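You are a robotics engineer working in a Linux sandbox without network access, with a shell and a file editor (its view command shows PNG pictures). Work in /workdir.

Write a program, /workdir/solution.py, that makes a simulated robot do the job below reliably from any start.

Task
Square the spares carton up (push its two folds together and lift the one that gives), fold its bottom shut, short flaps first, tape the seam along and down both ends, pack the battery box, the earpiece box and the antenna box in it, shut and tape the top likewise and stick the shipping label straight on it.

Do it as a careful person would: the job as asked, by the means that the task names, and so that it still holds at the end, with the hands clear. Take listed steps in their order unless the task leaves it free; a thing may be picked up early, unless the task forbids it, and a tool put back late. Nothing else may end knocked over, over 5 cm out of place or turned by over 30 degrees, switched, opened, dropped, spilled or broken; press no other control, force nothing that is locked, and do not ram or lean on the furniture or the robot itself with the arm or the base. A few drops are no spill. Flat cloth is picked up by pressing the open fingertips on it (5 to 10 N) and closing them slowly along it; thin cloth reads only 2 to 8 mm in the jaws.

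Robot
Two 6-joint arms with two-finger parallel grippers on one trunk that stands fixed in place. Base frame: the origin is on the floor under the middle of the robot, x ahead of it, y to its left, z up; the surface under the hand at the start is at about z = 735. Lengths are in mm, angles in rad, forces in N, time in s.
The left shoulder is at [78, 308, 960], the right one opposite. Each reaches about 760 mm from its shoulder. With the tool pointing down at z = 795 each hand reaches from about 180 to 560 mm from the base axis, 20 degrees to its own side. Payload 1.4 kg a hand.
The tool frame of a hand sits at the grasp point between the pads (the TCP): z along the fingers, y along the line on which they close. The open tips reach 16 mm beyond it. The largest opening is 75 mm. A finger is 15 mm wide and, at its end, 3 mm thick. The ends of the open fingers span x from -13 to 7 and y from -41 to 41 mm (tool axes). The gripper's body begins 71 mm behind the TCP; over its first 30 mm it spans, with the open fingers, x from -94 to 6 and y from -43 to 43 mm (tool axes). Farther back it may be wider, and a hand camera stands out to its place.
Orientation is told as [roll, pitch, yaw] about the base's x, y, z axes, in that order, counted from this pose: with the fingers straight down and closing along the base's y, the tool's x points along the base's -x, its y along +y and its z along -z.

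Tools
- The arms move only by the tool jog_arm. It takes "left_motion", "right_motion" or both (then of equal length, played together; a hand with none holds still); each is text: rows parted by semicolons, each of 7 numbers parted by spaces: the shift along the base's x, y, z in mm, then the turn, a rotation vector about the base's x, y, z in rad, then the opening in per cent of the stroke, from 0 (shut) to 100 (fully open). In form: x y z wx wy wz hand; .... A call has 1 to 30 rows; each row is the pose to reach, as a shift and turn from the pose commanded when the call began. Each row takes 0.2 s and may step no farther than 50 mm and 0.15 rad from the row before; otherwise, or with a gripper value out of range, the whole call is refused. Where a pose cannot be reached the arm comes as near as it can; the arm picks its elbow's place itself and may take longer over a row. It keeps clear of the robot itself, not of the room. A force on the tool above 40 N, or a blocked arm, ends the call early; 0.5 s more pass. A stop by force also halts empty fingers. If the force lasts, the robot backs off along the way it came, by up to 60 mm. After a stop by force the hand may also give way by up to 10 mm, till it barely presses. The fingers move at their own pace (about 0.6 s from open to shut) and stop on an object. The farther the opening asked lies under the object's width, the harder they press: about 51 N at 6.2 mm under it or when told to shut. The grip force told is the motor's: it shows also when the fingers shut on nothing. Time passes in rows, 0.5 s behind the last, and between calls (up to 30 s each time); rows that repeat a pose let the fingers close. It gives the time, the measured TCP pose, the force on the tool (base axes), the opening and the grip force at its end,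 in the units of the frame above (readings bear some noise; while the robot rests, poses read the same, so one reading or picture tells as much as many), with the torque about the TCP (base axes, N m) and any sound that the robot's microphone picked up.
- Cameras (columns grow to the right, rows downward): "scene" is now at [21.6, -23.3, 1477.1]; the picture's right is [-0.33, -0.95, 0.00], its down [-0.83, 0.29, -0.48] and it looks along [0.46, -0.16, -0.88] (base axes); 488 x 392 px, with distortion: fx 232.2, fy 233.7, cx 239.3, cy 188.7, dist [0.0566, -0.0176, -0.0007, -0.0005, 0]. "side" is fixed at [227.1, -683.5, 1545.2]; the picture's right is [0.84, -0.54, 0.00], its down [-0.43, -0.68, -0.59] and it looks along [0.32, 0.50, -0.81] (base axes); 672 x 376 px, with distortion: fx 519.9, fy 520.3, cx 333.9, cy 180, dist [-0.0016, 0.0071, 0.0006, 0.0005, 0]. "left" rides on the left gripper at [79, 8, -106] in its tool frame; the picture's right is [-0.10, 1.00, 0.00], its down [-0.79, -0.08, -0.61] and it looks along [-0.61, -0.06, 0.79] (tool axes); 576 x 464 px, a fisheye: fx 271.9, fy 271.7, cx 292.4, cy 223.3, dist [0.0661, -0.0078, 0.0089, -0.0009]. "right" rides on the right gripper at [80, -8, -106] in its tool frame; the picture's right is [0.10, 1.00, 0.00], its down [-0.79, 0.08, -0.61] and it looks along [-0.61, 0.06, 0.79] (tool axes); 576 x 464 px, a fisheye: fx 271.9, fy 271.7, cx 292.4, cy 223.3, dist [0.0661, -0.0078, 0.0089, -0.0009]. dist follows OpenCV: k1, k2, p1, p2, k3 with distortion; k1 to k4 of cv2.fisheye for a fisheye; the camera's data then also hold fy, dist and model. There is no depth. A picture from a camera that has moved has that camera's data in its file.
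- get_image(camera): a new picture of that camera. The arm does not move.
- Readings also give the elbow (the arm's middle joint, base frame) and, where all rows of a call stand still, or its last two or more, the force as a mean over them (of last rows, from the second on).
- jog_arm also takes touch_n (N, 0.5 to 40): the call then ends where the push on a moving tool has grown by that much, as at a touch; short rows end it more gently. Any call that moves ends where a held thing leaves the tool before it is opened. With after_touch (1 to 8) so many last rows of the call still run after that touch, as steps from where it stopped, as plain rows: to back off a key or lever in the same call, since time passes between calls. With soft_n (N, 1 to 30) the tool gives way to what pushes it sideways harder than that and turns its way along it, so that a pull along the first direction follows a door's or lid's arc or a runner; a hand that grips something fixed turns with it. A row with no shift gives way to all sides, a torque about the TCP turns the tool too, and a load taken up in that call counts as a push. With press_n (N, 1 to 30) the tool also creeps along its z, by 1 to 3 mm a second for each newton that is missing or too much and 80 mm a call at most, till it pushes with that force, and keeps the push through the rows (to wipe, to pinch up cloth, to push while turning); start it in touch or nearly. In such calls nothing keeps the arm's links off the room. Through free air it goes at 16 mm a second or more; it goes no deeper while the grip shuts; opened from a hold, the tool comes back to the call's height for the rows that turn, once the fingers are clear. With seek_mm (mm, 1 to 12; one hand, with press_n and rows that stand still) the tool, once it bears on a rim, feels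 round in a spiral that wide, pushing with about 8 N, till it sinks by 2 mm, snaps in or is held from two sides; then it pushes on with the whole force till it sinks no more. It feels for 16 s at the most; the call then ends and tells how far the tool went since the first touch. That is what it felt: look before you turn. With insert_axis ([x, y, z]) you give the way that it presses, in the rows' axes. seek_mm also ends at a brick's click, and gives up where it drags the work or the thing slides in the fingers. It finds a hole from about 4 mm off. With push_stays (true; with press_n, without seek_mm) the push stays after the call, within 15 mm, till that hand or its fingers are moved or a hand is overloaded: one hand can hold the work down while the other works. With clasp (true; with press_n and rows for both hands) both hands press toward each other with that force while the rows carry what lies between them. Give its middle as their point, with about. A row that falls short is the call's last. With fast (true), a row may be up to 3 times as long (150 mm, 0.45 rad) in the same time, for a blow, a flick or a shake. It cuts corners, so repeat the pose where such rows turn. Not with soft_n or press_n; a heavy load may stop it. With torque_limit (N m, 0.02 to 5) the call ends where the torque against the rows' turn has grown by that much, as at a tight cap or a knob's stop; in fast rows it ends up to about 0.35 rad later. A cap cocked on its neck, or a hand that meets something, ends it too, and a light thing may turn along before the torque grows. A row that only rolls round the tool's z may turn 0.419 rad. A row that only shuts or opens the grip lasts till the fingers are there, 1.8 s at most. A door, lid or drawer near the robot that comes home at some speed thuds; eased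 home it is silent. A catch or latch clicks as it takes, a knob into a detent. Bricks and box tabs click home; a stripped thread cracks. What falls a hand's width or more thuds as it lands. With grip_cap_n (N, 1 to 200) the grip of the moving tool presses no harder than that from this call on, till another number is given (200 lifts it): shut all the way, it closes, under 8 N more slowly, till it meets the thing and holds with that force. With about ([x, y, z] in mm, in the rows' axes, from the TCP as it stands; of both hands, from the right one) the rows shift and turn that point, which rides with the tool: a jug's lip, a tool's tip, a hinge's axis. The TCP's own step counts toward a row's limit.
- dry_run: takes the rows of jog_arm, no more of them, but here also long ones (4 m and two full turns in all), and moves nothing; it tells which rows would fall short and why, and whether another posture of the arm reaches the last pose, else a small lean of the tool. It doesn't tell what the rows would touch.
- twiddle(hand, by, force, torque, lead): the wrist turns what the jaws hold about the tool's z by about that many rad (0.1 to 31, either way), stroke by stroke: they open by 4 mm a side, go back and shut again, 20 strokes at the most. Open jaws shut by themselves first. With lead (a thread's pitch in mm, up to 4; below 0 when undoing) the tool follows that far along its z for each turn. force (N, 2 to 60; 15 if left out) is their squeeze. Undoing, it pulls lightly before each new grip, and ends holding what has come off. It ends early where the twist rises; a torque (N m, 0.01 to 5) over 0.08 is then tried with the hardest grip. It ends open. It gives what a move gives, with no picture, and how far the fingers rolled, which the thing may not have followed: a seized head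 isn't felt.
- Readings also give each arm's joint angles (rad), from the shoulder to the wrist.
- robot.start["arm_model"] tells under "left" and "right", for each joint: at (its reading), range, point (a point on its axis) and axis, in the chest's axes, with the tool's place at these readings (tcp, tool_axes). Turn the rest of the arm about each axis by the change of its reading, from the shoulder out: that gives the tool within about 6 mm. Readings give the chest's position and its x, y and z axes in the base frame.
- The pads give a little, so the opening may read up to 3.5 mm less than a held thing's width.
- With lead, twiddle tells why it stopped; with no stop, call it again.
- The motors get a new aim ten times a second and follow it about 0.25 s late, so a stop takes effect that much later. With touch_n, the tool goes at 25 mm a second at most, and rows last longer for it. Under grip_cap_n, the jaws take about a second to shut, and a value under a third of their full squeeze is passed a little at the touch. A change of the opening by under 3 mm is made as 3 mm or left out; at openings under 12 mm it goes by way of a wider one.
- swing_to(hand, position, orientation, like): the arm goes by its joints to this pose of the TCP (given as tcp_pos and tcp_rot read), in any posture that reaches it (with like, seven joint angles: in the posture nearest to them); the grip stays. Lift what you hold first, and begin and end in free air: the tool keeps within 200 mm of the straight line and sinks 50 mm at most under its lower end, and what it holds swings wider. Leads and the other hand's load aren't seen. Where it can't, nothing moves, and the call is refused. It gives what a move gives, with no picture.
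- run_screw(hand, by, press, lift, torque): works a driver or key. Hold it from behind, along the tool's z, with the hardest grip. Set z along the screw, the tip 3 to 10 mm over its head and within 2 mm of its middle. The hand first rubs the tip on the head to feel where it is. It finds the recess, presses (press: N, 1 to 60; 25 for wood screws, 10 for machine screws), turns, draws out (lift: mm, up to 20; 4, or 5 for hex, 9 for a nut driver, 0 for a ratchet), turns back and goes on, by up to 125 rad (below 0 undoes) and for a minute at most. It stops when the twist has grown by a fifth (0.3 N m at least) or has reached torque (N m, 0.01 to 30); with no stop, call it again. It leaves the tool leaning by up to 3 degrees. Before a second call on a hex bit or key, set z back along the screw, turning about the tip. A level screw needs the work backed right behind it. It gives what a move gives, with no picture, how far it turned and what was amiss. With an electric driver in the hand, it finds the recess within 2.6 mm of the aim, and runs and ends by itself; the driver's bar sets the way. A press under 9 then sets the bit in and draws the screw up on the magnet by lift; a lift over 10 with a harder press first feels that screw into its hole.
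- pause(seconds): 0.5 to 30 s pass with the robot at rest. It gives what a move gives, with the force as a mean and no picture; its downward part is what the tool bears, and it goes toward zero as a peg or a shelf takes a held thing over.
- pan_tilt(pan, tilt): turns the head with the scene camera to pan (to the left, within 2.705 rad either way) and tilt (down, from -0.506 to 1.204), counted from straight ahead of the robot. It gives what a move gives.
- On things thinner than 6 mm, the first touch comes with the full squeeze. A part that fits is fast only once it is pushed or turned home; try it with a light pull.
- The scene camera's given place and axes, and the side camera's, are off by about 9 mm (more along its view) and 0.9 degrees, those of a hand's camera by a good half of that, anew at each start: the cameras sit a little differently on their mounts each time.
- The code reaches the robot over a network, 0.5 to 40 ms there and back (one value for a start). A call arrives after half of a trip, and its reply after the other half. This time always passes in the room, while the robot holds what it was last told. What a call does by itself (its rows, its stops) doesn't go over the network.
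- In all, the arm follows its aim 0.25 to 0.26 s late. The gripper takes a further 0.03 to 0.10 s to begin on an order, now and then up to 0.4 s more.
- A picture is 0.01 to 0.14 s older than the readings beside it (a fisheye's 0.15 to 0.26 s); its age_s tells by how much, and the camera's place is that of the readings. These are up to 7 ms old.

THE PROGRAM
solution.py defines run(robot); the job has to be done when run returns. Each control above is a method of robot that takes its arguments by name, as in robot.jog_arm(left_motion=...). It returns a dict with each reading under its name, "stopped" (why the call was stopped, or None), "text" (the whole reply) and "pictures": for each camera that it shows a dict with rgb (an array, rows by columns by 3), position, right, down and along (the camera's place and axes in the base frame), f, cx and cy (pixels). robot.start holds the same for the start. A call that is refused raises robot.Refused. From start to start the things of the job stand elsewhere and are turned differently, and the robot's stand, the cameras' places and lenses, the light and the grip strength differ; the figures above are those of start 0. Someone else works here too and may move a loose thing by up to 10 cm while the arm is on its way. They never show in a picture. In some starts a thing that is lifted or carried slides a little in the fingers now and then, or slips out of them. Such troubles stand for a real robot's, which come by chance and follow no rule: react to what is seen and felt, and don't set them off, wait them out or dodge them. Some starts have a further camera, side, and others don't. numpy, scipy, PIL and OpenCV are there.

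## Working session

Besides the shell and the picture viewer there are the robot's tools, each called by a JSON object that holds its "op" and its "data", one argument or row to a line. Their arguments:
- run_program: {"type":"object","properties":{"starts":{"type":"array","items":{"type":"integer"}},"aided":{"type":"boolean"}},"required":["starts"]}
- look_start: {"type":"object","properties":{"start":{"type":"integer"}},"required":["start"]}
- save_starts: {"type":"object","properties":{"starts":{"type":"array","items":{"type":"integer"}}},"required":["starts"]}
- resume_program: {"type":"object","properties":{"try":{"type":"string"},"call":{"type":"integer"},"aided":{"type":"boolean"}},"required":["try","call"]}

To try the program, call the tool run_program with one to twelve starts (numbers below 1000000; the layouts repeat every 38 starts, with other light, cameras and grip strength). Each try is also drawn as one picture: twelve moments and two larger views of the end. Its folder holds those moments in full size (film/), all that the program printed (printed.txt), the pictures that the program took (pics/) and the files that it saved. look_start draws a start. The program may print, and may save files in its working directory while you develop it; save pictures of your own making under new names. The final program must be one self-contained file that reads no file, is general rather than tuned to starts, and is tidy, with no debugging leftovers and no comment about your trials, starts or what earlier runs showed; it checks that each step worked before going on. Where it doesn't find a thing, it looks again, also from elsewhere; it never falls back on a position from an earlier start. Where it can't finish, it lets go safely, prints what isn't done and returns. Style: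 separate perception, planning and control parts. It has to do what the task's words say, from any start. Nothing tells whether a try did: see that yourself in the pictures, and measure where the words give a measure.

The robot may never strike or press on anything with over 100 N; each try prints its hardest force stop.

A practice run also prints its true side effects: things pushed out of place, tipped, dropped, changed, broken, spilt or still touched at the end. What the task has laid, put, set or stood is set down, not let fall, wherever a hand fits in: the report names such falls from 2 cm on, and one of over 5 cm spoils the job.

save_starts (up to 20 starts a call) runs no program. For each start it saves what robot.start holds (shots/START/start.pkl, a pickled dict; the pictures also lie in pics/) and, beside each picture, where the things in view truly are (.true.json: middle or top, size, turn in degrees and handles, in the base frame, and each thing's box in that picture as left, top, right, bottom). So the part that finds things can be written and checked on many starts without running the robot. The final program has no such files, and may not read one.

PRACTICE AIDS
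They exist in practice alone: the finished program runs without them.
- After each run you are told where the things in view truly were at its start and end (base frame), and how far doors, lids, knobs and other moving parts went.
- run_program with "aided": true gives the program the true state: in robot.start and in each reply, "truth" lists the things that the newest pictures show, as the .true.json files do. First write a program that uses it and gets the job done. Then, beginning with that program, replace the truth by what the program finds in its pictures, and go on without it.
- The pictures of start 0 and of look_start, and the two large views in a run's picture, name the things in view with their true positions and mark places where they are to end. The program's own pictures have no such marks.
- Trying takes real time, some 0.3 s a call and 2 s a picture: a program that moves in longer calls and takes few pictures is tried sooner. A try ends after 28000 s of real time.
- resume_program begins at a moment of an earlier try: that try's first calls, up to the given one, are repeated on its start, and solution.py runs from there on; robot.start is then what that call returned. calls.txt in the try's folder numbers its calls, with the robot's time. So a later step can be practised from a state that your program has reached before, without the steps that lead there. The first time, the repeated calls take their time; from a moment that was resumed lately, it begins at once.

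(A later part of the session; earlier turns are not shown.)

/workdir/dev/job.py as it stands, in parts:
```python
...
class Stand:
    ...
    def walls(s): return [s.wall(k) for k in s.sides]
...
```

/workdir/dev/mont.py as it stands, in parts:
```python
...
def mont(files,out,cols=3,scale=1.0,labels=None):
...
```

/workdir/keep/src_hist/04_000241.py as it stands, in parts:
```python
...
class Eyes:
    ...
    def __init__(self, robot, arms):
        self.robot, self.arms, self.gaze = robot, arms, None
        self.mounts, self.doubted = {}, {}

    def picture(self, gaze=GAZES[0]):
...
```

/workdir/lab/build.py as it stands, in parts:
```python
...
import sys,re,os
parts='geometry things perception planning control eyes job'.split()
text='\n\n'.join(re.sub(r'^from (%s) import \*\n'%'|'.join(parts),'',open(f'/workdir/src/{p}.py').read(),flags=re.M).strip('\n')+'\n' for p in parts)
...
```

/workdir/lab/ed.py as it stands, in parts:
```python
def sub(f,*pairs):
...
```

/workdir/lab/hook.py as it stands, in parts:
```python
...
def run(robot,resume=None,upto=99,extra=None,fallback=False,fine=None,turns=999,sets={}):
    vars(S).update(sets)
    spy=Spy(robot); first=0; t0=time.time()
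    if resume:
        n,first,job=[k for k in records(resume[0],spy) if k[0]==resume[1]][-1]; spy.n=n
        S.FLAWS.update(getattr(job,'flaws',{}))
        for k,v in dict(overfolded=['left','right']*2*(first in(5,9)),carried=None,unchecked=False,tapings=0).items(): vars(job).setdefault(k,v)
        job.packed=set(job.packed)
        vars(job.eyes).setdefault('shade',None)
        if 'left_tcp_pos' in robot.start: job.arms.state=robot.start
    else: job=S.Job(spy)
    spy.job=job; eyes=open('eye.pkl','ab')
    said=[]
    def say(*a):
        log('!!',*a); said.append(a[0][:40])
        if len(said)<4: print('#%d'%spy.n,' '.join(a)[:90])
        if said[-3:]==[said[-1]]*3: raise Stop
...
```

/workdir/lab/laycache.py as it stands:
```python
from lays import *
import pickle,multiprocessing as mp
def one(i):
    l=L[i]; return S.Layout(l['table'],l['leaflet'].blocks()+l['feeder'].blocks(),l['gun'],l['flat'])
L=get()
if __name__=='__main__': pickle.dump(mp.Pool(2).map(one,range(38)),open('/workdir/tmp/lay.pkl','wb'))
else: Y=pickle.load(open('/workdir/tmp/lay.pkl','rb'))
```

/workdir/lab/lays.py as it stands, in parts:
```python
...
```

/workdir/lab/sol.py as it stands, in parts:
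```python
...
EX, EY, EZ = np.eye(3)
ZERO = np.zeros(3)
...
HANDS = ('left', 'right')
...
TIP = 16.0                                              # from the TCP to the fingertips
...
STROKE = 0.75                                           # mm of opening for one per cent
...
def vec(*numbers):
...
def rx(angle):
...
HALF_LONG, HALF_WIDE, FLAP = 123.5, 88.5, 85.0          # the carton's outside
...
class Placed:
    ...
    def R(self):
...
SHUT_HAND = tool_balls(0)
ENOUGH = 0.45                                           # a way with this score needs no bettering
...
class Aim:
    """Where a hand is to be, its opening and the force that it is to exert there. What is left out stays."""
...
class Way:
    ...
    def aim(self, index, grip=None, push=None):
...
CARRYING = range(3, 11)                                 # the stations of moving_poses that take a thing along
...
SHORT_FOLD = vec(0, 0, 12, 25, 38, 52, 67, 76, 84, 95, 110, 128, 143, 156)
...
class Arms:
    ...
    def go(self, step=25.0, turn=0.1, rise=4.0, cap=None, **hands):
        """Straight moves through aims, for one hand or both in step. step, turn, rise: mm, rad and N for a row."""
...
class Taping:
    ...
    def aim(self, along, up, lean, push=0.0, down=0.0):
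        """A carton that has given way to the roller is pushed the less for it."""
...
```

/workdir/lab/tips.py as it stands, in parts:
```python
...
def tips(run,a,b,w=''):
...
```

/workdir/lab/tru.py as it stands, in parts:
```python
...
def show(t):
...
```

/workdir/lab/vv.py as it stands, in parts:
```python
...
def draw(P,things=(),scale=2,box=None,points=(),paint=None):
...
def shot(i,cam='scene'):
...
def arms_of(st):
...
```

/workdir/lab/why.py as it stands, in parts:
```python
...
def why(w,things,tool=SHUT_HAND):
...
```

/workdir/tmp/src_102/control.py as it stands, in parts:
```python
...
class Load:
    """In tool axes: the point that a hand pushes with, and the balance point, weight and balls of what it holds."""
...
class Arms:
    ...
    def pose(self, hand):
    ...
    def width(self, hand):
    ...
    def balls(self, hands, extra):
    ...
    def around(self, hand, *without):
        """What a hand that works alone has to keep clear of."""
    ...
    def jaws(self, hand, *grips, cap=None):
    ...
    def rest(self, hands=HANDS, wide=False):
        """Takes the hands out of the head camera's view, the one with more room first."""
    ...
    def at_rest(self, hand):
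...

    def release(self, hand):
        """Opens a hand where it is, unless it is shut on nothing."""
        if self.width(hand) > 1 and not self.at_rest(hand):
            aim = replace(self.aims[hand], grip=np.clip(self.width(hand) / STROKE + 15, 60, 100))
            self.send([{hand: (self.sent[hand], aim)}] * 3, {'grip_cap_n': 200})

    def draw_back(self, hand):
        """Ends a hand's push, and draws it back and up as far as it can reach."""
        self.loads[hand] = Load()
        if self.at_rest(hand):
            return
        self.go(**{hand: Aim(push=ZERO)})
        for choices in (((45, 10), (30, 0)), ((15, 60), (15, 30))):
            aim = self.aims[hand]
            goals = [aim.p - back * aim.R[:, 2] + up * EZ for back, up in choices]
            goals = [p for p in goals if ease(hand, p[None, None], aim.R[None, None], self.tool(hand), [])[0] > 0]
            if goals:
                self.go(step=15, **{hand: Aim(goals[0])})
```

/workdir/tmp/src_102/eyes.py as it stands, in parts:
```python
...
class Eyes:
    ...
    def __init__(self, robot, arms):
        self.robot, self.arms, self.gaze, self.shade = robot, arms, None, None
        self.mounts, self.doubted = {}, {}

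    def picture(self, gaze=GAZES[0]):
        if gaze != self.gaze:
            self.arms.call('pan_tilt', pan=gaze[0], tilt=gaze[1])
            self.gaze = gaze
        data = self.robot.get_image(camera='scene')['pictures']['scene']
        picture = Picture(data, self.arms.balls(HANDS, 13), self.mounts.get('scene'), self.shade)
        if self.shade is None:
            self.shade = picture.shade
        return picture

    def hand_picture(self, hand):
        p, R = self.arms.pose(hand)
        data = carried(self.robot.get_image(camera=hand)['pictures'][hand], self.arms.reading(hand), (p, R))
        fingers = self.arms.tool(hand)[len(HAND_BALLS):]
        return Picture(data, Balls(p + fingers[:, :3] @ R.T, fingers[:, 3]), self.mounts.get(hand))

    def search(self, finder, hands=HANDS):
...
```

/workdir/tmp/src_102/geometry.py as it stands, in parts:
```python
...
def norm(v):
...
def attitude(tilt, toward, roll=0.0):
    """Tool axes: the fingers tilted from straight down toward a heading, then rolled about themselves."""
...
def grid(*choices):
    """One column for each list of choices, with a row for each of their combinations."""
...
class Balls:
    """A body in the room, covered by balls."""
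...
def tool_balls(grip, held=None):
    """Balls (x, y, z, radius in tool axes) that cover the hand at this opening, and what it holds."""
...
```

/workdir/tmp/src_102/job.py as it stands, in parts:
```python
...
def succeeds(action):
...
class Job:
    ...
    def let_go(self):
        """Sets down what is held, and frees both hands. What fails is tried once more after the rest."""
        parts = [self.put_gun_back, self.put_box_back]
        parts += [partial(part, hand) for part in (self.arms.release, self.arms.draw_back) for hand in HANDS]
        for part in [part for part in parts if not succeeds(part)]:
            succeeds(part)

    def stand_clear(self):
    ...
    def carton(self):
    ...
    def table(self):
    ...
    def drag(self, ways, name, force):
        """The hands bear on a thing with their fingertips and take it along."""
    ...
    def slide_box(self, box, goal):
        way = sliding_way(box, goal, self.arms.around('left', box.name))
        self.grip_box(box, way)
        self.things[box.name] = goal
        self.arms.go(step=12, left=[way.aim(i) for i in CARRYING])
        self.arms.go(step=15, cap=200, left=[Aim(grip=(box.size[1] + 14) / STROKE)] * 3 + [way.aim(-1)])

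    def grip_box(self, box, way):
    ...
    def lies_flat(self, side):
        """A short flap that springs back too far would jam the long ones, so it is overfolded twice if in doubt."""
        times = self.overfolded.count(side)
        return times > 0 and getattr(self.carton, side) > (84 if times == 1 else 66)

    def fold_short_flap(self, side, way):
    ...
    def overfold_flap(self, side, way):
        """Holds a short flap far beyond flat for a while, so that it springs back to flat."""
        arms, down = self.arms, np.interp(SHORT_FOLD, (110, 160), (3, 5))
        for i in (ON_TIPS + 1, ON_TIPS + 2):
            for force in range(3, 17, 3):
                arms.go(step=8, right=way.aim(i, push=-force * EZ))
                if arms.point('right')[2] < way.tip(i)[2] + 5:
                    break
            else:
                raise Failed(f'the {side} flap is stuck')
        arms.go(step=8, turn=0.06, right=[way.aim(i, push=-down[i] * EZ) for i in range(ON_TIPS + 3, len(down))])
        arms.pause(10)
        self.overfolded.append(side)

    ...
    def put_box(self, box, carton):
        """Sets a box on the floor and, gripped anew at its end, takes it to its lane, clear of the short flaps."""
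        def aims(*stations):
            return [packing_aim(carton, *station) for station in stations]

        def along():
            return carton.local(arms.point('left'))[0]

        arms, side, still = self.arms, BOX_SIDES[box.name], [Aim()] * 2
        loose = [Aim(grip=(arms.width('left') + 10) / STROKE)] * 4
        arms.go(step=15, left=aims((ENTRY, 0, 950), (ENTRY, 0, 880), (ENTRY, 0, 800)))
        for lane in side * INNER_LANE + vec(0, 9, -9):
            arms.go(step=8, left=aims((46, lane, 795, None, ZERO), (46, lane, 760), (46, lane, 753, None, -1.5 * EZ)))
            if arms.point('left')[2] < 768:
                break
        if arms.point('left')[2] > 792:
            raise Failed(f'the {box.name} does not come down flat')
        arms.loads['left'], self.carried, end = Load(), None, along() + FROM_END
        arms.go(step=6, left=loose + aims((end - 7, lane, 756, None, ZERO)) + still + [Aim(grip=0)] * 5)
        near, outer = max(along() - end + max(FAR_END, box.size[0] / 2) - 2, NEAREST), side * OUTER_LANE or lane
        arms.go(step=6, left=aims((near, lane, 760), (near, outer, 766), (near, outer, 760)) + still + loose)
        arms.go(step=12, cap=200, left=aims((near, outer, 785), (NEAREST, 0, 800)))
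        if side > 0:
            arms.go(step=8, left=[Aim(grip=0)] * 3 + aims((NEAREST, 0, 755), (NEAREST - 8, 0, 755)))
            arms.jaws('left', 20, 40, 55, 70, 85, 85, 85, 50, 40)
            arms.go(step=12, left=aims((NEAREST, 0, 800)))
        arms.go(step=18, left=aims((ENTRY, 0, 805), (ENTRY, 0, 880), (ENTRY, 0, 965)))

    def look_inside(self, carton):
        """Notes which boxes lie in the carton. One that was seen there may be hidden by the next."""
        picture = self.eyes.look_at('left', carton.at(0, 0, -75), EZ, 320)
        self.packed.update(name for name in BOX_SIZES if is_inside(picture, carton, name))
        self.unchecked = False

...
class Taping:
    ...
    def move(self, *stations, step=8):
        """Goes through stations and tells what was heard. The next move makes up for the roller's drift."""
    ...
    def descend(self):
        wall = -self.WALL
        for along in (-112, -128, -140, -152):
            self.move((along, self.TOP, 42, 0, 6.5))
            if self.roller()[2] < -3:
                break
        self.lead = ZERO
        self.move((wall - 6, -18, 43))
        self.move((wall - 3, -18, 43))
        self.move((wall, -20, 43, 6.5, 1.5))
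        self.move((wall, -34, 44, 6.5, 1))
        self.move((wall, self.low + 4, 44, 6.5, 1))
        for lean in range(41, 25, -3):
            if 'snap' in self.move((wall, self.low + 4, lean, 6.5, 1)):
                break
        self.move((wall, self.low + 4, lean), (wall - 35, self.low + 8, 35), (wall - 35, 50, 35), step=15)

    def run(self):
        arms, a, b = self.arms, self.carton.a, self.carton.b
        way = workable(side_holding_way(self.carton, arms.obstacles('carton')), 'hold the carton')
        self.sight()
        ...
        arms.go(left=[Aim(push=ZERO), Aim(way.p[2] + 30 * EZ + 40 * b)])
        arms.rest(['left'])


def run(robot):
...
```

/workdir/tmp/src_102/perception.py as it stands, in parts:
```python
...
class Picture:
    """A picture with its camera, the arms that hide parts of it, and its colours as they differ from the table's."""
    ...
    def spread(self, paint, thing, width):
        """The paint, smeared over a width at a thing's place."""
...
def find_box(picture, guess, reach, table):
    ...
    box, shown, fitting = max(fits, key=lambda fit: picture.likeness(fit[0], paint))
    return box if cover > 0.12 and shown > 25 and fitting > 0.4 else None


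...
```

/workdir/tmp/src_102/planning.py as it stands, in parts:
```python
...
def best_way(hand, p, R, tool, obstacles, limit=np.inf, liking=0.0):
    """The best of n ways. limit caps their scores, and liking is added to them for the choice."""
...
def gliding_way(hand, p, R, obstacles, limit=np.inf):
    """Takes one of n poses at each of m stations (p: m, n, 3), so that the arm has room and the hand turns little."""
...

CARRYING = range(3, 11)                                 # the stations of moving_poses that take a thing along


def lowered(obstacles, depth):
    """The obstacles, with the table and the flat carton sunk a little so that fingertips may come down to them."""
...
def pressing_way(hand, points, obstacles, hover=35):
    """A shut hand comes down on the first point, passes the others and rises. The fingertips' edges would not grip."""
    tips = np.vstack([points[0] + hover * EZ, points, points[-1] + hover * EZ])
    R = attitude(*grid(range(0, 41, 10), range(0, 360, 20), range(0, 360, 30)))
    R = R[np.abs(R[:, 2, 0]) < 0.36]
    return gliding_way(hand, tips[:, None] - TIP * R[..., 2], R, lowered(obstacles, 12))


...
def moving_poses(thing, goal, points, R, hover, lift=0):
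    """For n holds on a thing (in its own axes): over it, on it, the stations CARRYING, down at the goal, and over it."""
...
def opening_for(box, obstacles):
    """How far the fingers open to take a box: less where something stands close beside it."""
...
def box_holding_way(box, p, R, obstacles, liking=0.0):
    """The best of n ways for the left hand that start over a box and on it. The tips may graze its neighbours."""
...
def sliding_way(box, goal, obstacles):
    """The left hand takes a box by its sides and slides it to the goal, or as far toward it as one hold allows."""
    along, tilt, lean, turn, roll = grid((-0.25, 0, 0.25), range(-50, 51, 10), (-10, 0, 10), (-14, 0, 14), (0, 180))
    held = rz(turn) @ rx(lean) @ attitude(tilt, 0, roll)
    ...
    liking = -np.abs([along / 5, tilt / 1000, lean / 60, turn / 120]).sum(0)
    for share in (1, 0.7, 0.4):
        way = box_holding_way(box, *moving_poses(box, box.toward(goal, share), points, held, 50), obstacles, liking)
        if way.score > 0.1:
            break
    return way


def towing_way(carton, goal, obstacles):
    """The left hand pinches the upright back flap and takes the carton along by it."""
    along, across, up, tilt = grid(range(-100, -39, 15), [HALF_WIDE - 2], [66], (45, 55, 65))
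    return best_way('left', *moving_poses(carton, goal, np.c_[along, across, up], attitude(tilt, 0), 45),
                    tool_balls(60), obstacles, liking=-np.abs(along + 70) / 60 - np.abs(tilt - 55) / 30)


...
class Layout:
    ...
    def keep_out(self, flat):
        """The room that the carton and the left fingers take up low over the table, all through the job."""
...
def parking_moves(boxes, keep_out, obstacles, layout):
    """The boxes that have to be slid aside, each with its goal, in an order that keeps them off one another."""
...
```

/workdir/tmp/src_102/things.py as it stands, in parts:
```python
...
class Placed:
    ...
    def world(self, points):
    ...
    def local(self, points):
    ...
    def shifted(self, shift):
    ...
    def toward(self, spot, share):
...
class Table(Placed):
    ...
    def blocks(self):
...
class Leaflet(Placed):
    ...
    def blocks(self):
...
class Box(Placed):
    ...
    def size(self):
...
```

```bash
cd /workdir && export OMP_NUM_THREADS=1 PYTHONPATH=$PYTHONPATH:lab:tmp && cat lab/ed.py | head -20; cat lab/parksim.py; cat lab/why.py; python3 - <<'E'
from ed import *
sub('job','''        """Sets down what is held, and frees both hands. What fails is tried once more after the rest."""
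        parts = [self.put_gun_back, self.put_box_back]
        parts += [partial(part, hand) for part in (self.arms.release, self.arms.draw_back) for hand in HANDS]
        for part in [part for part in parts if not succeeds(part)]:
            succeeds(part)
''','''        """Frees both hands. What fails is tried once more after the rest."""
        parts = [self.arms.relax, partial(self.free, 'left'), partial(self.free, 'right')]
        for part in [part for part in parts if not succeeds(part)]:
            succeeds(part)

    def free(self, hand):
        """A hand opens only once it has set down what it carries."""
        {'left': self.put_box_back, 'right': self.put_gun_back}[hand]()
        if not self.arms.at_rest(hand):
            self.arms.release(hand)
            self.arms.draw_back(hand)
            self.arms.rest([hand])
''',
'''        """A short flap that springs back too far would jam the long ones, so it is overfolded twice if in doubt."""
        times = self.overfolded.count(side)
        return times > 0 and getattr(self.carton, side) > (84 if times == 1 else 66)
''','''        """A short flap that springs back too far would jam the long ones, so it is overfolded again if in doubt."""
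        times = self.overfolded.count(side)
        return times > 0 and getattr(self.carton, side) > np.interp(times, (1, 2, 3), (87.5, 79, 66))
''',
"np.interp(SHORT_FOLD, (110, 160), (3, 5))","np.interp(SHORT_FOLD, (100, 145), (3, 6.5))",
'''        self.move((wall, self.low + 4, lean), (wall - 35, self.low + 8, 35), (wall - 35, 50, 35), step=15)
''','''        self.move((wall, self.low + 4, lean), (wall - 25, self.low + 8, 35), step=15)
''',
'''        arms.rest(['left'])
''','''        arms.rest(['left'])
        self.move((-self.WALL - 35, 50, 35), step=15)
''',
'''            arms.jaws('left', 20, 40, 55, 70, 85, 85, 85, 50, 40)
''','''            self.spread()
''',
'''    def look_inside(self, carton):''','''    def spread(self):
        """The fingers push two boxes apart, in steps so short that they stop before they crush them on the walls."""
        for grip in np.arange(24, 75, 4.5):
            self.arms.jaws('left', grip, grip)
            if self.arms.width('left') < grip * STROKE - 0.8:
                break
        self.arms.jaws('left', *[grip - 20] * 3)

    def look_inside(self, carton):''')
sub('control','''        if self.width(hand) > 1 and not self.at_rest(hand):
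''','''        if self.width(hand) > 1:
''','''        """Ends a hand's push, and draws it back and up as far as it can reach."""
        self.loads[hand] = Load()
        if self.at_rest(hand):
            return
        self.go(**{hand: Aim(push=ZERO)})
''','''        """Draws a hand back and up as far as it can reach."""
        self.loads[hand] = Load()
''','''    def release(self, hand):''','''    def relax(self):
        """Ends the push of both hands, where they have got to."""
        busy = {hand: Aim(*self.pose(hand), push=ZERO) for hand in HANDS if not self.at_rest(hand)}
        if busy:
            self.go(**busy)

    def release(self, hand):''')
sub('planning','''    """The left hand pinches the upright back flap and takes the carton along by it."""
    along, across, up, tilt = grid(range(-100, -39, 15), [HALF_WIDE - 2], [66], (45, 55, 65))
    return best_way('left', *moving_poses(carton, goal, np.c_[along, across, up], attitude(tilt, 0), 45),
                    tool_balls(60), obstacles, liking=-np.abs(along + 70) / 60 - np.abs(tilt - 55) / 30)
''','''    """The left hand pinches the back flap, which stands up, and takes the carton along by it."""
    along, tilt, lean = grid(range(-100, -39, 15), (45, 55, 65), carton.back * vec(1, 0.5))
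    points = np.outer(along, EX) + (HALF_WIDE - 2) * EY + rx(carton.back) @ vec(0, 0, 66)
    return best_way('left', *moving_poses(carton, goal, points, rx(lean) @ attitude(tilt, 0), 45), tool_balls(60),
                    obstacles, liking=lean / 30 - np.abs(along + 70) / 60 - np.abs(tilt - 55) / 30)
''')
sub('eyes','''        self.robot, self.arms, self.gaze, self.shade = robot, arms, None, None
        self.mounts, self.doubted = {}, {}
''','''        self.robot, self.arms, self.gaze = robot, arms, None
        self.mounts, self.shades, self.doubted = {}, {}, {}
''','''        picture = Picture(data, self.arms.balls(HANDS, 13), self.mounts.get('scene'), self.shade)
        if self.shade is None:
            self.shade = picture.shade
        return picture
''','''        return self.develop('scene', data, self.arms.balls(HANDS, 13))
''','''        return Picture(data, Balls(p + fingers[:, :3] @ R.T, fingers[:, 3]), self.mounts.get(hand))
''','''        return self.develop(hand, data, Balls(p + fingers[:, :3] @ R.T, fingers[:, 3]))

    def develop(self, camera, data, arms):
        """A camera's first pictures tell the table's shade, for later ones that show little of the table."""
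        shades = self.shades.setdefault(camera, [])
        picture = Picture(data, arms, self.mounts.get(camera), np.median(shades[:10], 0) if len(shades) > 2 else None)
        shades.append(picture.shade)
        return picture
''')
sub('perception','''    return box if cover > 0.12 and shown > 25 and fitting > 0.4 else None''','''    return box if cover > 0.12 and shown > 25 and fitting > (0.2 if picture.camera.fisheye else 0.4) else None''')
E
python3 lab/build.py; python3 lab/parksim.py 13 24 33 34
```

```text
def sub(f,*pairs):
    p='/workdir/src/'+f+'.py' if '/' not in f else f; s=open(p).read()
    for a,b in zip(pairs[::2],pairs[1::2]):
        assert s.count(a)==1,(s.count(a),a); s=s.replace(a,b)
    open(p,'w').write(s)
def cut(f,a,b,new):
    p='/workdir/src/'+f+'.py' if '/' not in f else f; s=open(p).read()
    assert s.count(a)==1,(s.count(a),a); i=s.index(a); j=s.index(b,i+1) if b else len(s); open(p,'w').write(s[:i]+new+s[j:])
from laycache import *
def sim(i):
    l,y=L[i],Y[i]; rnd=np.random.default_rng(i); T={k:l[k] for k in('table','leaflet','feeder')}; T['gun']=y.aside; T['carton']=l['flat']; T.update({b.name:b for b in l['boxes']}); o=[]
    obs=lambda *w:[b for k,t in T.items() if k not in w for b in t.blocks()]
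    for turn in range(12):
        mv=parking_moves([T[k] for k in BOX_SIZES],y.keep_out(T['carton']),obs('table',*BOX_SIZES),y)
        if mv:
            b,g=mv[0]; w=sliding_way(b,g,obs(b.name)); sh=min((1,.7,.4),key=lambda s:norm(b.toward(g,s).world(b.local(w.p[1]))-w.p[-3])); T[b.name]=b.toward(g,sh).shifted(rnd.normal(0,3,2))
            gap=box_gaps(b,b.spot+np.linspace(0.15,1,12)[:,None]*(g.spot-b.spot),obs('table',b.name)).min()
            o.append('%s%d%s%s%s%s'%(b.name[0],norm(g.xy-b.xy),'t'*(g.yaw!=b.yaw).__int__(),'*%.1f'%sh if sh<.99 else '','(%.2f)'%w.score if w.score<.2 else '','g%d'%gap if gap<3 else ''))
        elif not y.suits(T['carton']): T['carton']=T['carton'].put(y.next_stop(T['carton'])).shifted(rnd.normal(0,5,2)); o.append('F')
        else: break
    s=squaring_line(T['carton'],obs('carton'))[1]; T['carton']=y.packing
    g=[grasping_way(T[k],obs(*list(BOX_SIZES)[:j+1])).score for j,k in enumerate(BOX_SIZES)]
    ko=min(box_gaps(T[k],T[k].spot,y.keep_out(y.flat)[:17]) for k in BOX_SIZES)
    return '%d:%s%s%s%s;'%(i,' '.join(o),' SQ%.2f'%s if s<.25 else '',' GR%.2f'%min(g) if min(g)<.15 else '',' KO%d'%ko if ko<10 else '')
if __name__=='__main__': print(*mp.Pool(2).map(sim,[int(a) for a in sys.argv[1:]] or range(38)))
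from vv import *
names=['u1','u2','u3','elb','f0','f1','f2','f3','wrist','motor','h200','h150','h92a','h92b','cam','cam2']+['fi']*12
def why(w,things,tool=SHUT_HAND):
    q,m=solve(w.hand,w.p,w.R); M,r=arm_balls(w.hand,q,tool); o=[]
    for k,t in things.items():
        g=np.min([b.gap(M)-r for b in t.blocks()],0); i,j=np.unravel_index(g.argmin(),g.shape)
        if g.min()<25: o.append('%s %d %s@%d'%(k,g.min(),names[j],i))
    print(w.hand,round(w.score,2),m.round(2),clearance(w.hand,q,tool,[]).round(),*o)
if __name__=='__main__':
  for run in('95/2','95/27'):
    j=job_at(run); print(j.carton,j.layout.flat,j.things['gun'],j.layout.aside,j.layout.suits(j.carton),np.round(list(j.layout.flat_scores(j.layout.flat)),2),sep='\n')
    for w in squaring_ways(j.carton,j.arms.obstacles('carton')): why(w,j.things)
2904 lines; 17 long
13:b80 e75t a54*0.4(0.10) a33 F; 24:b63 e135t*0.4(-0.00) e90*0.4(0.08) e61 F; 33:a60t e135t*0.4(-0.13) e106t*0.4(-0.28) e45t F; 34:e114t*0.4 e47t*0.7 e14 a47t b123 F;
```

```bash
cd /workdir && export OMP_NUM_THREADS=1 PYTHONPATH=$PYTHONPATH:lab:tmp && python3 - <<'E'
from laycache import *
from why import why
ims=[]
for i in (24,33):
    l,y=L[i],Y[i]; T={k:l[k] for k in('table','leaflet','feeder')}; T['gun']=y.aside; T['carton']=l['flat']; T.update({b.name:b for b in l['boxes']})
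    obs=lambda *w:[b for k,t in T.items() if k not in w for b in t.blocks()]
    print(i,{k:show(t) for k,t in T.items()},'flat->',show(y.flat),'pack',show(y.packing))
    mv=parking_moves([T[k] for k in BOX_SIZES],y.keep_out(T['carton']),obs('table',*BOX_SIZES),y)
    for b,g in mv:
        print(b.name,show(b),'->',show(g)); w=sliding_way(b,g,obs(b.name)); why(w,{k:t for k,t in T.items() if k!=b.name and k!='table'},tool_balls(opening_for(b,obs(b.name))-45)); T[b.name]=g
    d,st=shot(i); P=Picture(d,arms_of(st)); ims.append(draw(P,[g for b,g in mv]+[y.flat],3,(vec(520,-20,740),110)))
mont(ims,'/tmp/v.png',2,1,['24','33'])
E
```

```text
24 {'table': '250 220 0.0', 'leaflet': '720 -277 0.0', 'feeder': '600 50 0.0', 'gun': '420 -630 37.0', 'carton': '450 -195 -90.0 <2.0', 'battery box': '461 121 -107.0', 'earpiece box': '509 -30 95.0', 'antenna box': '310 107 128.0'} flat-> 405 -220 -95.0 <2.0 pack 430 -100 -60.0 U sk0.0 LRFB 0 0 0 0
battery box 461 121 -107.0 -> 416 166 -107.0
left 0.6 [0.6 0.7 0.7 0.7 0.7 0.7 0.7 0.7 0.7 0.7 0.7 0.7 0.7] [182. 183. 183. 183. 184. 184. 185. 185. 185. 180. 174. 174. 174.]
earpiece box 509 -30 95.0 -> 509 105 125.0
left -0.0 [-0.   0.1  0.1  0.1  0.1  0.2  0.2  0.2  0.3  0.3  0.3  0.3  0.3] [162. 162. 162. 164. 165. 166. 168. 169. 170. 172. 173. 173. 173.] feeder -4 fi@6
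33 {'table': '300 170 0.0', 'leaflet': '770 -327 0.0', 'feeder': '650 0 0.0', 'gun': '430 -640 33.0', 'carton': '500 -245 -90.0 <2.0', 'battery box': '371 110 52.0', 'earpiece box': '551 -76 65.0', 'antenna box': '493 76 120.0'} flat-> 435 -210 -90.0 <2.0 pack 430 -100 -60.0 U sk0.0 LRFB 0 0 0 0
antenna box 493 76 120.0 -> 493 136 60.0
left 0.6 [0.3 0.4 0.4 0.4 0.5 0.5 0.5 0.6 0.6 0.5 0.3 0.3 0.3] [186. 186. 186. 187. 188. 189. 190. 192. 193. 194. 195. 195. 195.]
earpiece box 551 -76 65.0 -> 566 59 125.0
left -0.13 [-0.1 -0.  -0.   0.1  0.1  0.2  0.3  0.3  0.4  0.4  0.5  0.5  0.5] [178. 177. 177. 178. 179. 179. 180. 181. 181. 182. 182. 182. 182.] feeder 1 fi@10 antenna box 18 cam@10
```

View /tmp/v.png

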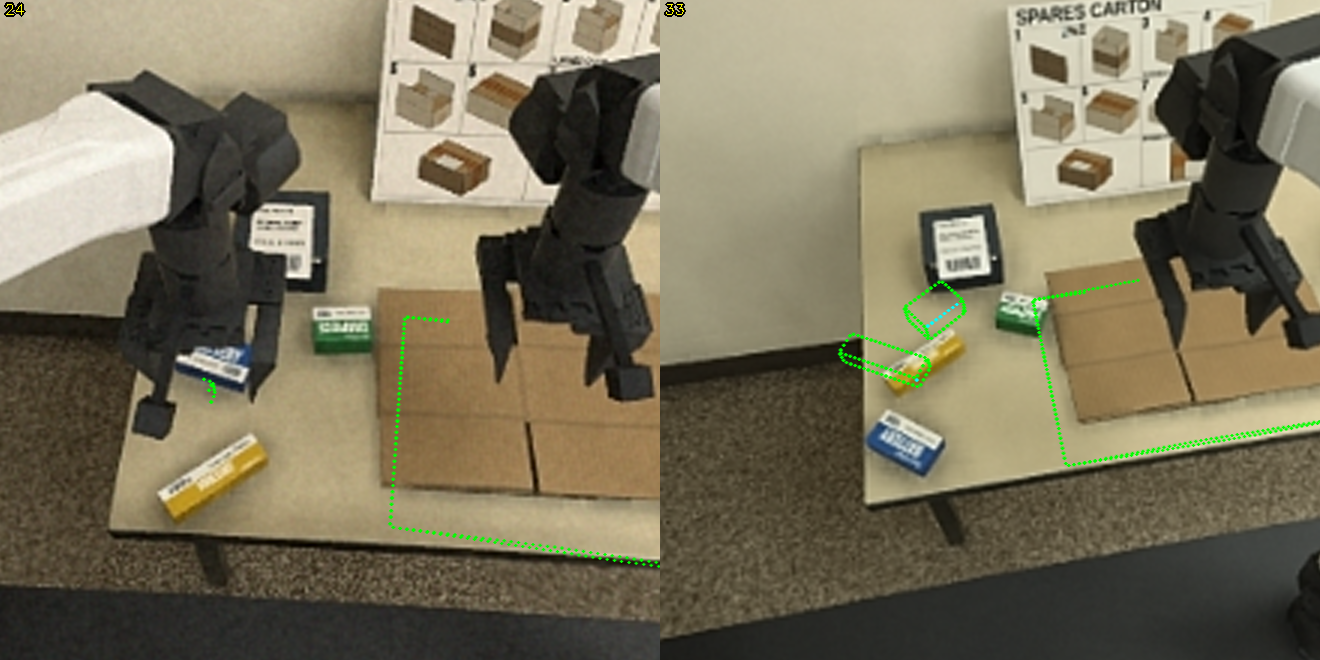

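```bash
cd /workdir && export OMP_NUM_THREADS=1 PYTHONPATH=$PYTHONPATH:lab:tmp && python3 - <<'E'
from ed import *
sub('planning','''    """The left hand takes a box by its sides and slides it to the goal, or as far toward it as one hold allows."""
''','''    """The left hand takes a box by its sides and slides it to the goal."""
''','''    for share in (1, 0.7, 0.4):
        way = box_holding_way(box, *moving_poses(box, box.toward(goal, share), points, held, 50), obstacles, liking)
        if way.score > 0.1:
            break
    return way
''','''    return box_holding_way(box, *moving_poses(box, goal, points, held, 50), obstacles, liking)


def box_dragging_way(box, goal, obstacles):
    """The left fingertips bear on a box's top and take it to the goal."""
    p, R = moving_poses(box, goal, box.size[2] * EZ - TIP * PRESSING[..., 2], PRESSING, 40)
    stations = [0, 1, *CARRYING, -1]
    return best_way('left', p[:, stations], R[:, stations], SHUT_HAND, obstacles, ENOUGH, -PRESSING[:, 2, 2])
''','''CARRYING = range(3, 11)                                 # the stations of moving_poses that take a thing along
''','''CARRYING = range(3, 11)                                 # the stations of moving_poses that take a thing along
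PRESSING = np.array([R for R in attitude(*grid(range(0, 41, 10), range(0, 360, 20), range(0, 360, 30)))
                     if abs(R[2, 0]) < 0.36])           # tool axes with which the fingertips grip on a level surface
''','''    """A shut hand comes down on the first point, passes the others and rises. The fingertips' edges would not grip."""
''','''    """A shut hand comes down on the first point, passes the others and rises."""
''','''    R = attitude(*grid(range(0, 41, 10), range(0, 360, 20), range(0, 360, 30)))
    R = R[np.abs(R[:, 2, 0]) < 0.36]
    return gliding_way(hand, tips[:, None] - TIP * R[..., 2], R, lowered(obstacles, 12))
''','''    return gliding_way(hand, tips[:, None] - TIP * PRESSING[..., 2], PRESSING, lowered(obstacles, 12))
''')
sub('job','''        way = sliding_way(box, goal, self.arms.around('left', box.name))
        self.grip_box(box, way)
        self.things[box.name] = goal
        self.arms.go(step=12, left=[way.aim(i) for i in CARRYING])
        self.arms.go(step=15, cap=200, left=[Aim(grip=(box.size[1] + 14) / STROKE)] * 3 + [way.aim(-1)])
''','''        """By its sides or, where the fingers have no room there, by its top."""
        obstacles = self.arms.around('left', box.name)
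        way = sliding_way(box, goal, obstacles)
        if way.score > 0.1:
            self.grip_box(box, way)
            self.arms.go(step=12, left=[way.aim(i) for i in CARRYING])
            self.arms.go(step=15, cap=200, left=[Aim(grip=(box.size[1] + 14) / STROKE)] * 3 + [way.aim(-1)])
        else:
            self.drag({'left': box_dragging_way(box, goal, obstacles)}, box.name, 4)
        self.things[box.name] = goal
''')
sub('/workdir/lab/parksim.py',"sh=min((1,.7,.4),key=lambda s:norm(b.toward(g,s).world(b.local(w.p[1]))-w.p[-3])); T[b.name]=b.toward(g,sh).shifted(rnd.normal(0,3,2))",
"sh=1 if w.score>.1 else 0; w=w if sh else box_dragging_way(b,g,obs(b.name)); T[b.name]=g.shifted(rnd.normal(0,3,2))")
sub('/workdir/lab/hook.py',"vars(job.eyes).setdefault('shade',None)","vars(job.eyes).setdefault('shades',{})")
E
python3 lab/build.py dev; python3 lab/parksim.py 13 24 33 34
```

```text
2912 lines; 17 long
13:b80 e75t a54*0.0 F; 24:b63 e135t*0.0 F; 33:a60t e135t*0.0 F; 34:e114t*0.0 a47t b123 F;
```

{"op": "run_program", "data": {
  "starts": [13,24,26,28,29,30,31,32,33,34,35,36],
  "aided": true
}}

```text
start 13: the program ran to its end; ended at 1199 s after 602 calls; force stops 0; side effects: none; picture: runs/103_start13/film.png
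truly, at the start (base frame, mm): spares carton middle [488.0, -232.0, 737.0], turned -110.0 degrees; battery box middle [403.0, 66.0, 749.0], turned 146.0 degrees; spares carton inside top [446.0, -216.0, 823.0], turned -110.0 degrees; earpiece box middle [523.0, 9.0, 751.0], turned -160.0 degrees; antenna box middle [650.0, 102.0, 748.0], turned -4.0 degrees; shipping label middle [654.0, -9.0, 810.0], turned -105.0 degrees; spares carton back bottom flap middle [341.0, -359.0, 747.0], turned to 0.0 degrees (shut 90.0, open 0.0); spares carton front bottom flap middle [400.0, -199.0, 737.0], turned to 0.0 degrees (shut 90.0, open 0.0); spares carton left bottom flap middle [415.0, -168.0, 744.0], turned to 0.0 degrees (shut 90.0, open 0.0); spares carton right bottom flap middle [332.0, -393.0, 740.0], turned to -0.0 degrees (shut 90.0, open 0.0); spares carton back wall middle [429.0, -391.0, 747.0], turned to 178.0 degrees (shut 90.0, open 0.0); spares carton left wall middle [500.0, -199.0, 744.0], turned to 2.0 degrees (shut 90.0, open 0.0); spares carton right wall middle [416.0, -424.0, 740.0], turned to 2.0 degrees (shut 90.0, open 0.0); spares carton back top flap middle [517.0, -424.0, 747.0], turned to 0.0 degrees (shut 90.0, open 0.0); spares carton front top flap middle [576.0, -264.0, 737.0], turned to 0.0 degrees (shut 90.0, open 0.0); spares carton left top flap middle [584.0, -230.0, 744.0], turned to 0.0 degrees (shut 90.0, open 0.0)
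truly, at the end (base frame, mm): spares carton middle [542.0, -125.0, 787.0], turned -42.0 degrees; battery box middle [455.0, -241.0, 755.0], turned 137.0 degrees; spares carton inside top [484.0, -189.0, 743.0], turned -42.0 degrees; earpiece box middle [545.0, -163.0, 757.0], turned 138.0 degrees; antenna box middle [504.0, -207.0, 754.0], turned -43.0 degrees; shipping label middle [524.0, -159.0, 840.0], turned -134.0 degrees; spares carton back wall middle [429.0, -256.0, 787.0], turned to 91.5 degrees (shut 90.0, open 0.0); spares carton back top flap middle [458.0, -224.0, 838.0], turned to 90.2 degrees (shut 90.0, open 0.0); red tape gun middle [589.0, -549.0, 764.0], turned 11.0 degrees; spares carton right top flap middle [543.0, -244.0, 834.0], turned to 90.0 degrees (shut 90.0, open 0.0); spares carton right wall middle [576.0, -273.0, 787.0], turned to 88.5 degrees (shut 90.0, open 0.0); spares carton back bottom flap middle [458.0, -224.0, 737.0], turned to 90.0 degrees (shut 90.0, open 0.0)
truly, parts that move: spares carton back bottom flap turns from 90 (shut) to 0 (open) degrees: 0 at the start, -9.6 to 90.3 on the way, 90 at the end; spares carton front bottom flap turns from 90 (shut) to 0 (open) degrees: 0 at the start, -0.3 to 90.3 on the way, 90 at the end; spares carton left bottom flap turns from 90 (shut) to 0 (open) degrees: 0 at the start, -1.5 to 145.9 on the way, 89.7 at the end; spares carton right bottom flap turns from 90 (shut) to 0 (open) degrees: -0 at the start, -0 to 147 on the way, 89.7 at the end; spares carton back wall turns from 90 (shut) to 0 (open) degrees: 178 at the start, 45 to 178 on the way, 91.5 at the end; spares carton left wall turns from 90 (shut) to 0 (open) degrees: 2 at the start, 2 to 135 on the way, 88.5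 at the end; spares carton right wall turns from 90 (shut) to 0 (open) degrees: 2 at the start, 2 to 135 on the way, 88.5 at the end; spares carton back top flap turns from 90 (shut) to 0 (open) degrees: 0 at the start, -2.7 to 90.3 on the way, 90.2 at the end
#118 Trouble: the earpiece box is not between the fingers.

start 24: the program ran to its end; ended at 1076 s after 557 calls; force stops 0; side effects: none; picture: runs/103_start24/film.png
truly, at the start (base frame, mm): spares carton middle [450.0, -195.0, 737.0], turned -90.0 degrees; battery box middle [461.0, 121.0, 749.0], turned -107.0 degrees; spares carton inside top [405.0, -195.0, 823.0], turned -90.0 degrees; earpiece box middle [509.0, -30.0, 751.0], turned 95.0 degrees; antenna box middle [310.0, 107.0, 748.0], turned 128.0 degrees; shipping label middle [600.0, 50.0, 810.0], turned -90.0 degrees; spares carton left bottom flap middle [360.0, -160.0, 744.0], turned to 0.0 degrees (shut 90.0, open 0.0); spares carton front bottom flap middle [356.0, -195.0, 737.0], turned to 0.0 degrees (shut 90.0, open 0.0); spares carton left wall middle [450.0, -160.0, 744.0], turned to 2.0 degrees (shut 90.0, open 0.0); spares carton back bottom flap middle [356.0, -365.0, 747.0], turned to 0.0 degrees (shut 90.0, open 0.0); spares carton back wall middle [450.0, -365.0, 747.0], turned to 178.0 degrees (shut 90.0, open 0.0); spares carton left top flap middle [540.0, -160.0, 744.0], turned to 0.0 degrees (shut 90.0, open 0.0); spares carton front top flap middle [544.0, -195.0, 737.0], turned to 0.0 degrees (shut 90.0, open 0.0); spares carton right bottom flap middle [360.0, -400.0, 740.0], turned to -0.0 degrees (shut 90.0, open 0.0); spares carton right wall middle [450.0, -400.0, 740.0], turned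 to 2.0 degrees (shut 90.0, open 0.0); spares carton back top flap middle [544.0, -365.0, 747.0], turned to 0.0 degrees (shut 90.0, open 0.0)
truly, at the end (base frame, mm): spares carton middle [536.0, -124.0, 787.0], turned -42.0 degrees; battery box middle [449.0, -241.0, 755.0], turned -42.0 degrees; spares carton inside top [478.0, -188.0, 743.0], turned -42.0 degrees; earpiece box middle [529.0, -158.0, 757.0], turned 143.0 degrees; antenna box middle [310.0, 107.0, 748.0], turned 128.0 degrees; shipping label middle [516.0, -159.0, 840.0], turned -135.0 degrees; red tape gun middle [459.0, -614.0, 764.0], turned 11.0 degrees; spares carton back wall middle [424.0, -256.0, 787.0], turned to 92.3 degrees (shut 90.0, open 0.0); spares carton back top flap middle [453.0, -224.0, 838.0], turned to 90.2 degrees (shut 90.0, open 0.0); spares carton right top flap middle [537.0, -244.0, 834.0], turned to 90.0 degrees (shut 90.0, open 0.0); spares carton right wall middle [570.0, -272.0, 787.0], turned to 87.7 degrees (shut 90.0, open 0.0); spares carton back bottom flap middle [453.0, -224.0, 737.0], turned to 90.0 degrees (shut 90.0, open 0.0)
truly, parts that move: spares carton left bottom flap turns from 90 (shut) to 0 (open) degrees: 0 at the start, -1.5 to 147.9 on the way, 89.7 at the end; spares carton front bottom flap turns from 90 (shut) to 0 (open) degrees: 0 at the start, -0.1 to 90.3 on the way, 90 at the end; spares carton left wall turns from 90 (shut) to 0 (open) degrees: 2 at the start, 2 to 135 on the way, 87.7 at the end; spares carton back bottom flap turns from 90 (shut) to 0 (open) degrees: 0 at the start, -10.5 to 90.3 on the way, 90 at the end; spares carton back wall turns from 90 (shut) to 0 (open) degrees: 178 at the start, 45 to 178 on the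 way, 92.3 at the end; spares carton left top flap turns from 90 (shut) to 0 (open) degrees: 0 at the start, 0 to 148.2 on the way, 90.3 at the end; spares carton front top flap turns from 90 (shut) to 0 (open) degrees: 0 at the start, -2 to 90.3 on the way, 90.3 at the end; spares carton right bottom flap turns from 90 (shut) to 0 (open) degrees: -0 at the start, -0 to 143.5 on the way, 89.7 at the end

start 26: the program ran to its end; ended at 279 s after 161 calls; force stops 0; side effects: none; picture: runs/103_start26/film.png
truly, at the start (base frame, mm): spares carton middle [500.0, -195.0, 737.0], turned -90.0 degrees; battery box middle [347.0, 57.0, 749.0], turned 64.0 degrees; spares carton inside top [455.0, -195.0, 823.0], turned -90.0 degrees; earpiece box middle [548.0, -11.0, 751.0], turned -172.0 degrees; antenna box middle [541.0, 149.0, 748.0], turned 157.0 degrees; shipping label middle [650.0, 50.0, 810.0], turned -90.0 degrees; spares carton front bottom flap middle [406.0, -195.0, 737.0], turned to 0.0 degrees (shut 90.0, open 0.0); spares carton left bottom flap middle [410.0, -160.0, 744.0], turned to 0.0 degrees (shut 90.0, open 0.0); spares carton back bottom flap middle [406.0, -365.0, 747.0], turned to 0.0 degrees (shut 90.0, open 0.0); spares carton left wall middle [500.0, -160.0, 744.0], turned to 2.0 degrees (shut 90.0, open 0.0); spares carton back wall middle [500.0, -365.0, 747.0], turned to 178.0 degrees (shut 90.0, open 0.0); spares carton left top flap middle [590.0, -160.0, 744.0], turned to 0.0 degrees (shut 90.0, open 0.0); spares carton front top flap middle [594.0, -195.0, 737.0], turned to 0.0 degrees (shut 90.0, open 0.0); spares carton back top flap middle [594.0, -365.0, 747.0], turned to 0.0 degrees (shut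 90.0, open 0.0)
truly, at the end (base frame, mm): spares carton middle [445.0, -194.0, 737.0], turned -93.0 degrees; battery box middle [349.0, 113.0, 749.0], turned 64.0 degrees; spares carton inside top [401.0, -191.0, 823.0], turned -93.0 degrees; earpiece box middle [551.0, 84.0, 751.0], turned 156.0 degrees; antenna box middle [582.0, 159.0, 748.0], turned 157.0 degrees; shipping label middle [650.0, 50.0, 810.0], turned -90.0 degrees; red tape gun middle [450.0, -612.0, 764.0], turned 36.0 degrees; spares carton right bottom flap middle [349.0, -304.0, 823.0], turned to 0.0 degrees (shut 90.0, open 0.0); spares carton right wall middle [439.0, -309.0, 824.0], turned to 94.0 degrees (shut 90.0, open 0.0); spares carton right top flap middle [529.0, -314.0, 823.0], turned to 0.0 degrees (shut 90.0, open 0.0); spares carton back bottom flap middle [352.0, -176.0, 910.0], turned to 0.0 degrees (shut 90.0, open 0.0); spares carton back wall middle [446.0, -182.0, 910.0], turned to 86.0 degrees (shut 90.0, open 0.0); spares carton back top flap middle [540.0, -187.0, 910.0], turned to 0.0 degrees (shut 90.0, open 0.0); spares carton front bottom flap middle [352.0, -188.0, 737.0], turned to 0.0 degrees (shut 90.0, open 0.0)
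truly, parts that move: spares carton front bottom flap turns from 90 (shut) to 0 (open) degrees: 0 at the start, 0 to 0 on the way, 0 at the end; spares carton left bottom flap turns from 90 (shut) to 0 (open) degrees: 0 at the start, 0 to 0 on the way, -0 at the end; spares carton back bottom flap turns from 90 (shut) to 0 (open) degrees: 0 at the start, 0 to 0 on the way, 0 at the end; spares carton left wall turns from 90 (shut) to 0 (open) degrees: 2 at the start, 2 to 135 on the way, 94 at the end; spares carton back wall turns from 90 (shut) to 0 (open) degrees: 178 at the start, 45 to 178 on the way, 86 at the end; spares carton left top flap turns from 90 (shut) to 0 (open) degrees: 0 at the start, 0 to 0 on the way, -0 at the end; spares carton front top flap turns from 90 (shut) to 0 (open) degrees: 0 at the start, 0 to 0.2 on the way, 0.2 at the end; spares carton back top flap turns from 90 (shut) to 0 (open) degrees: 0 at the start, 0 to 0 on the way, 0 at the end
#158 Trouble: the hands have no room to square the carton up.
#159 Trouble: the hands have no room to square the carton up.
#160 Trouble: the hands have no room to square the carton up.

start 28: the program ran to its end; ended at 1215 s after 602 calls; force stops 0; side effects: none; picture: runs/103_start28/film.png
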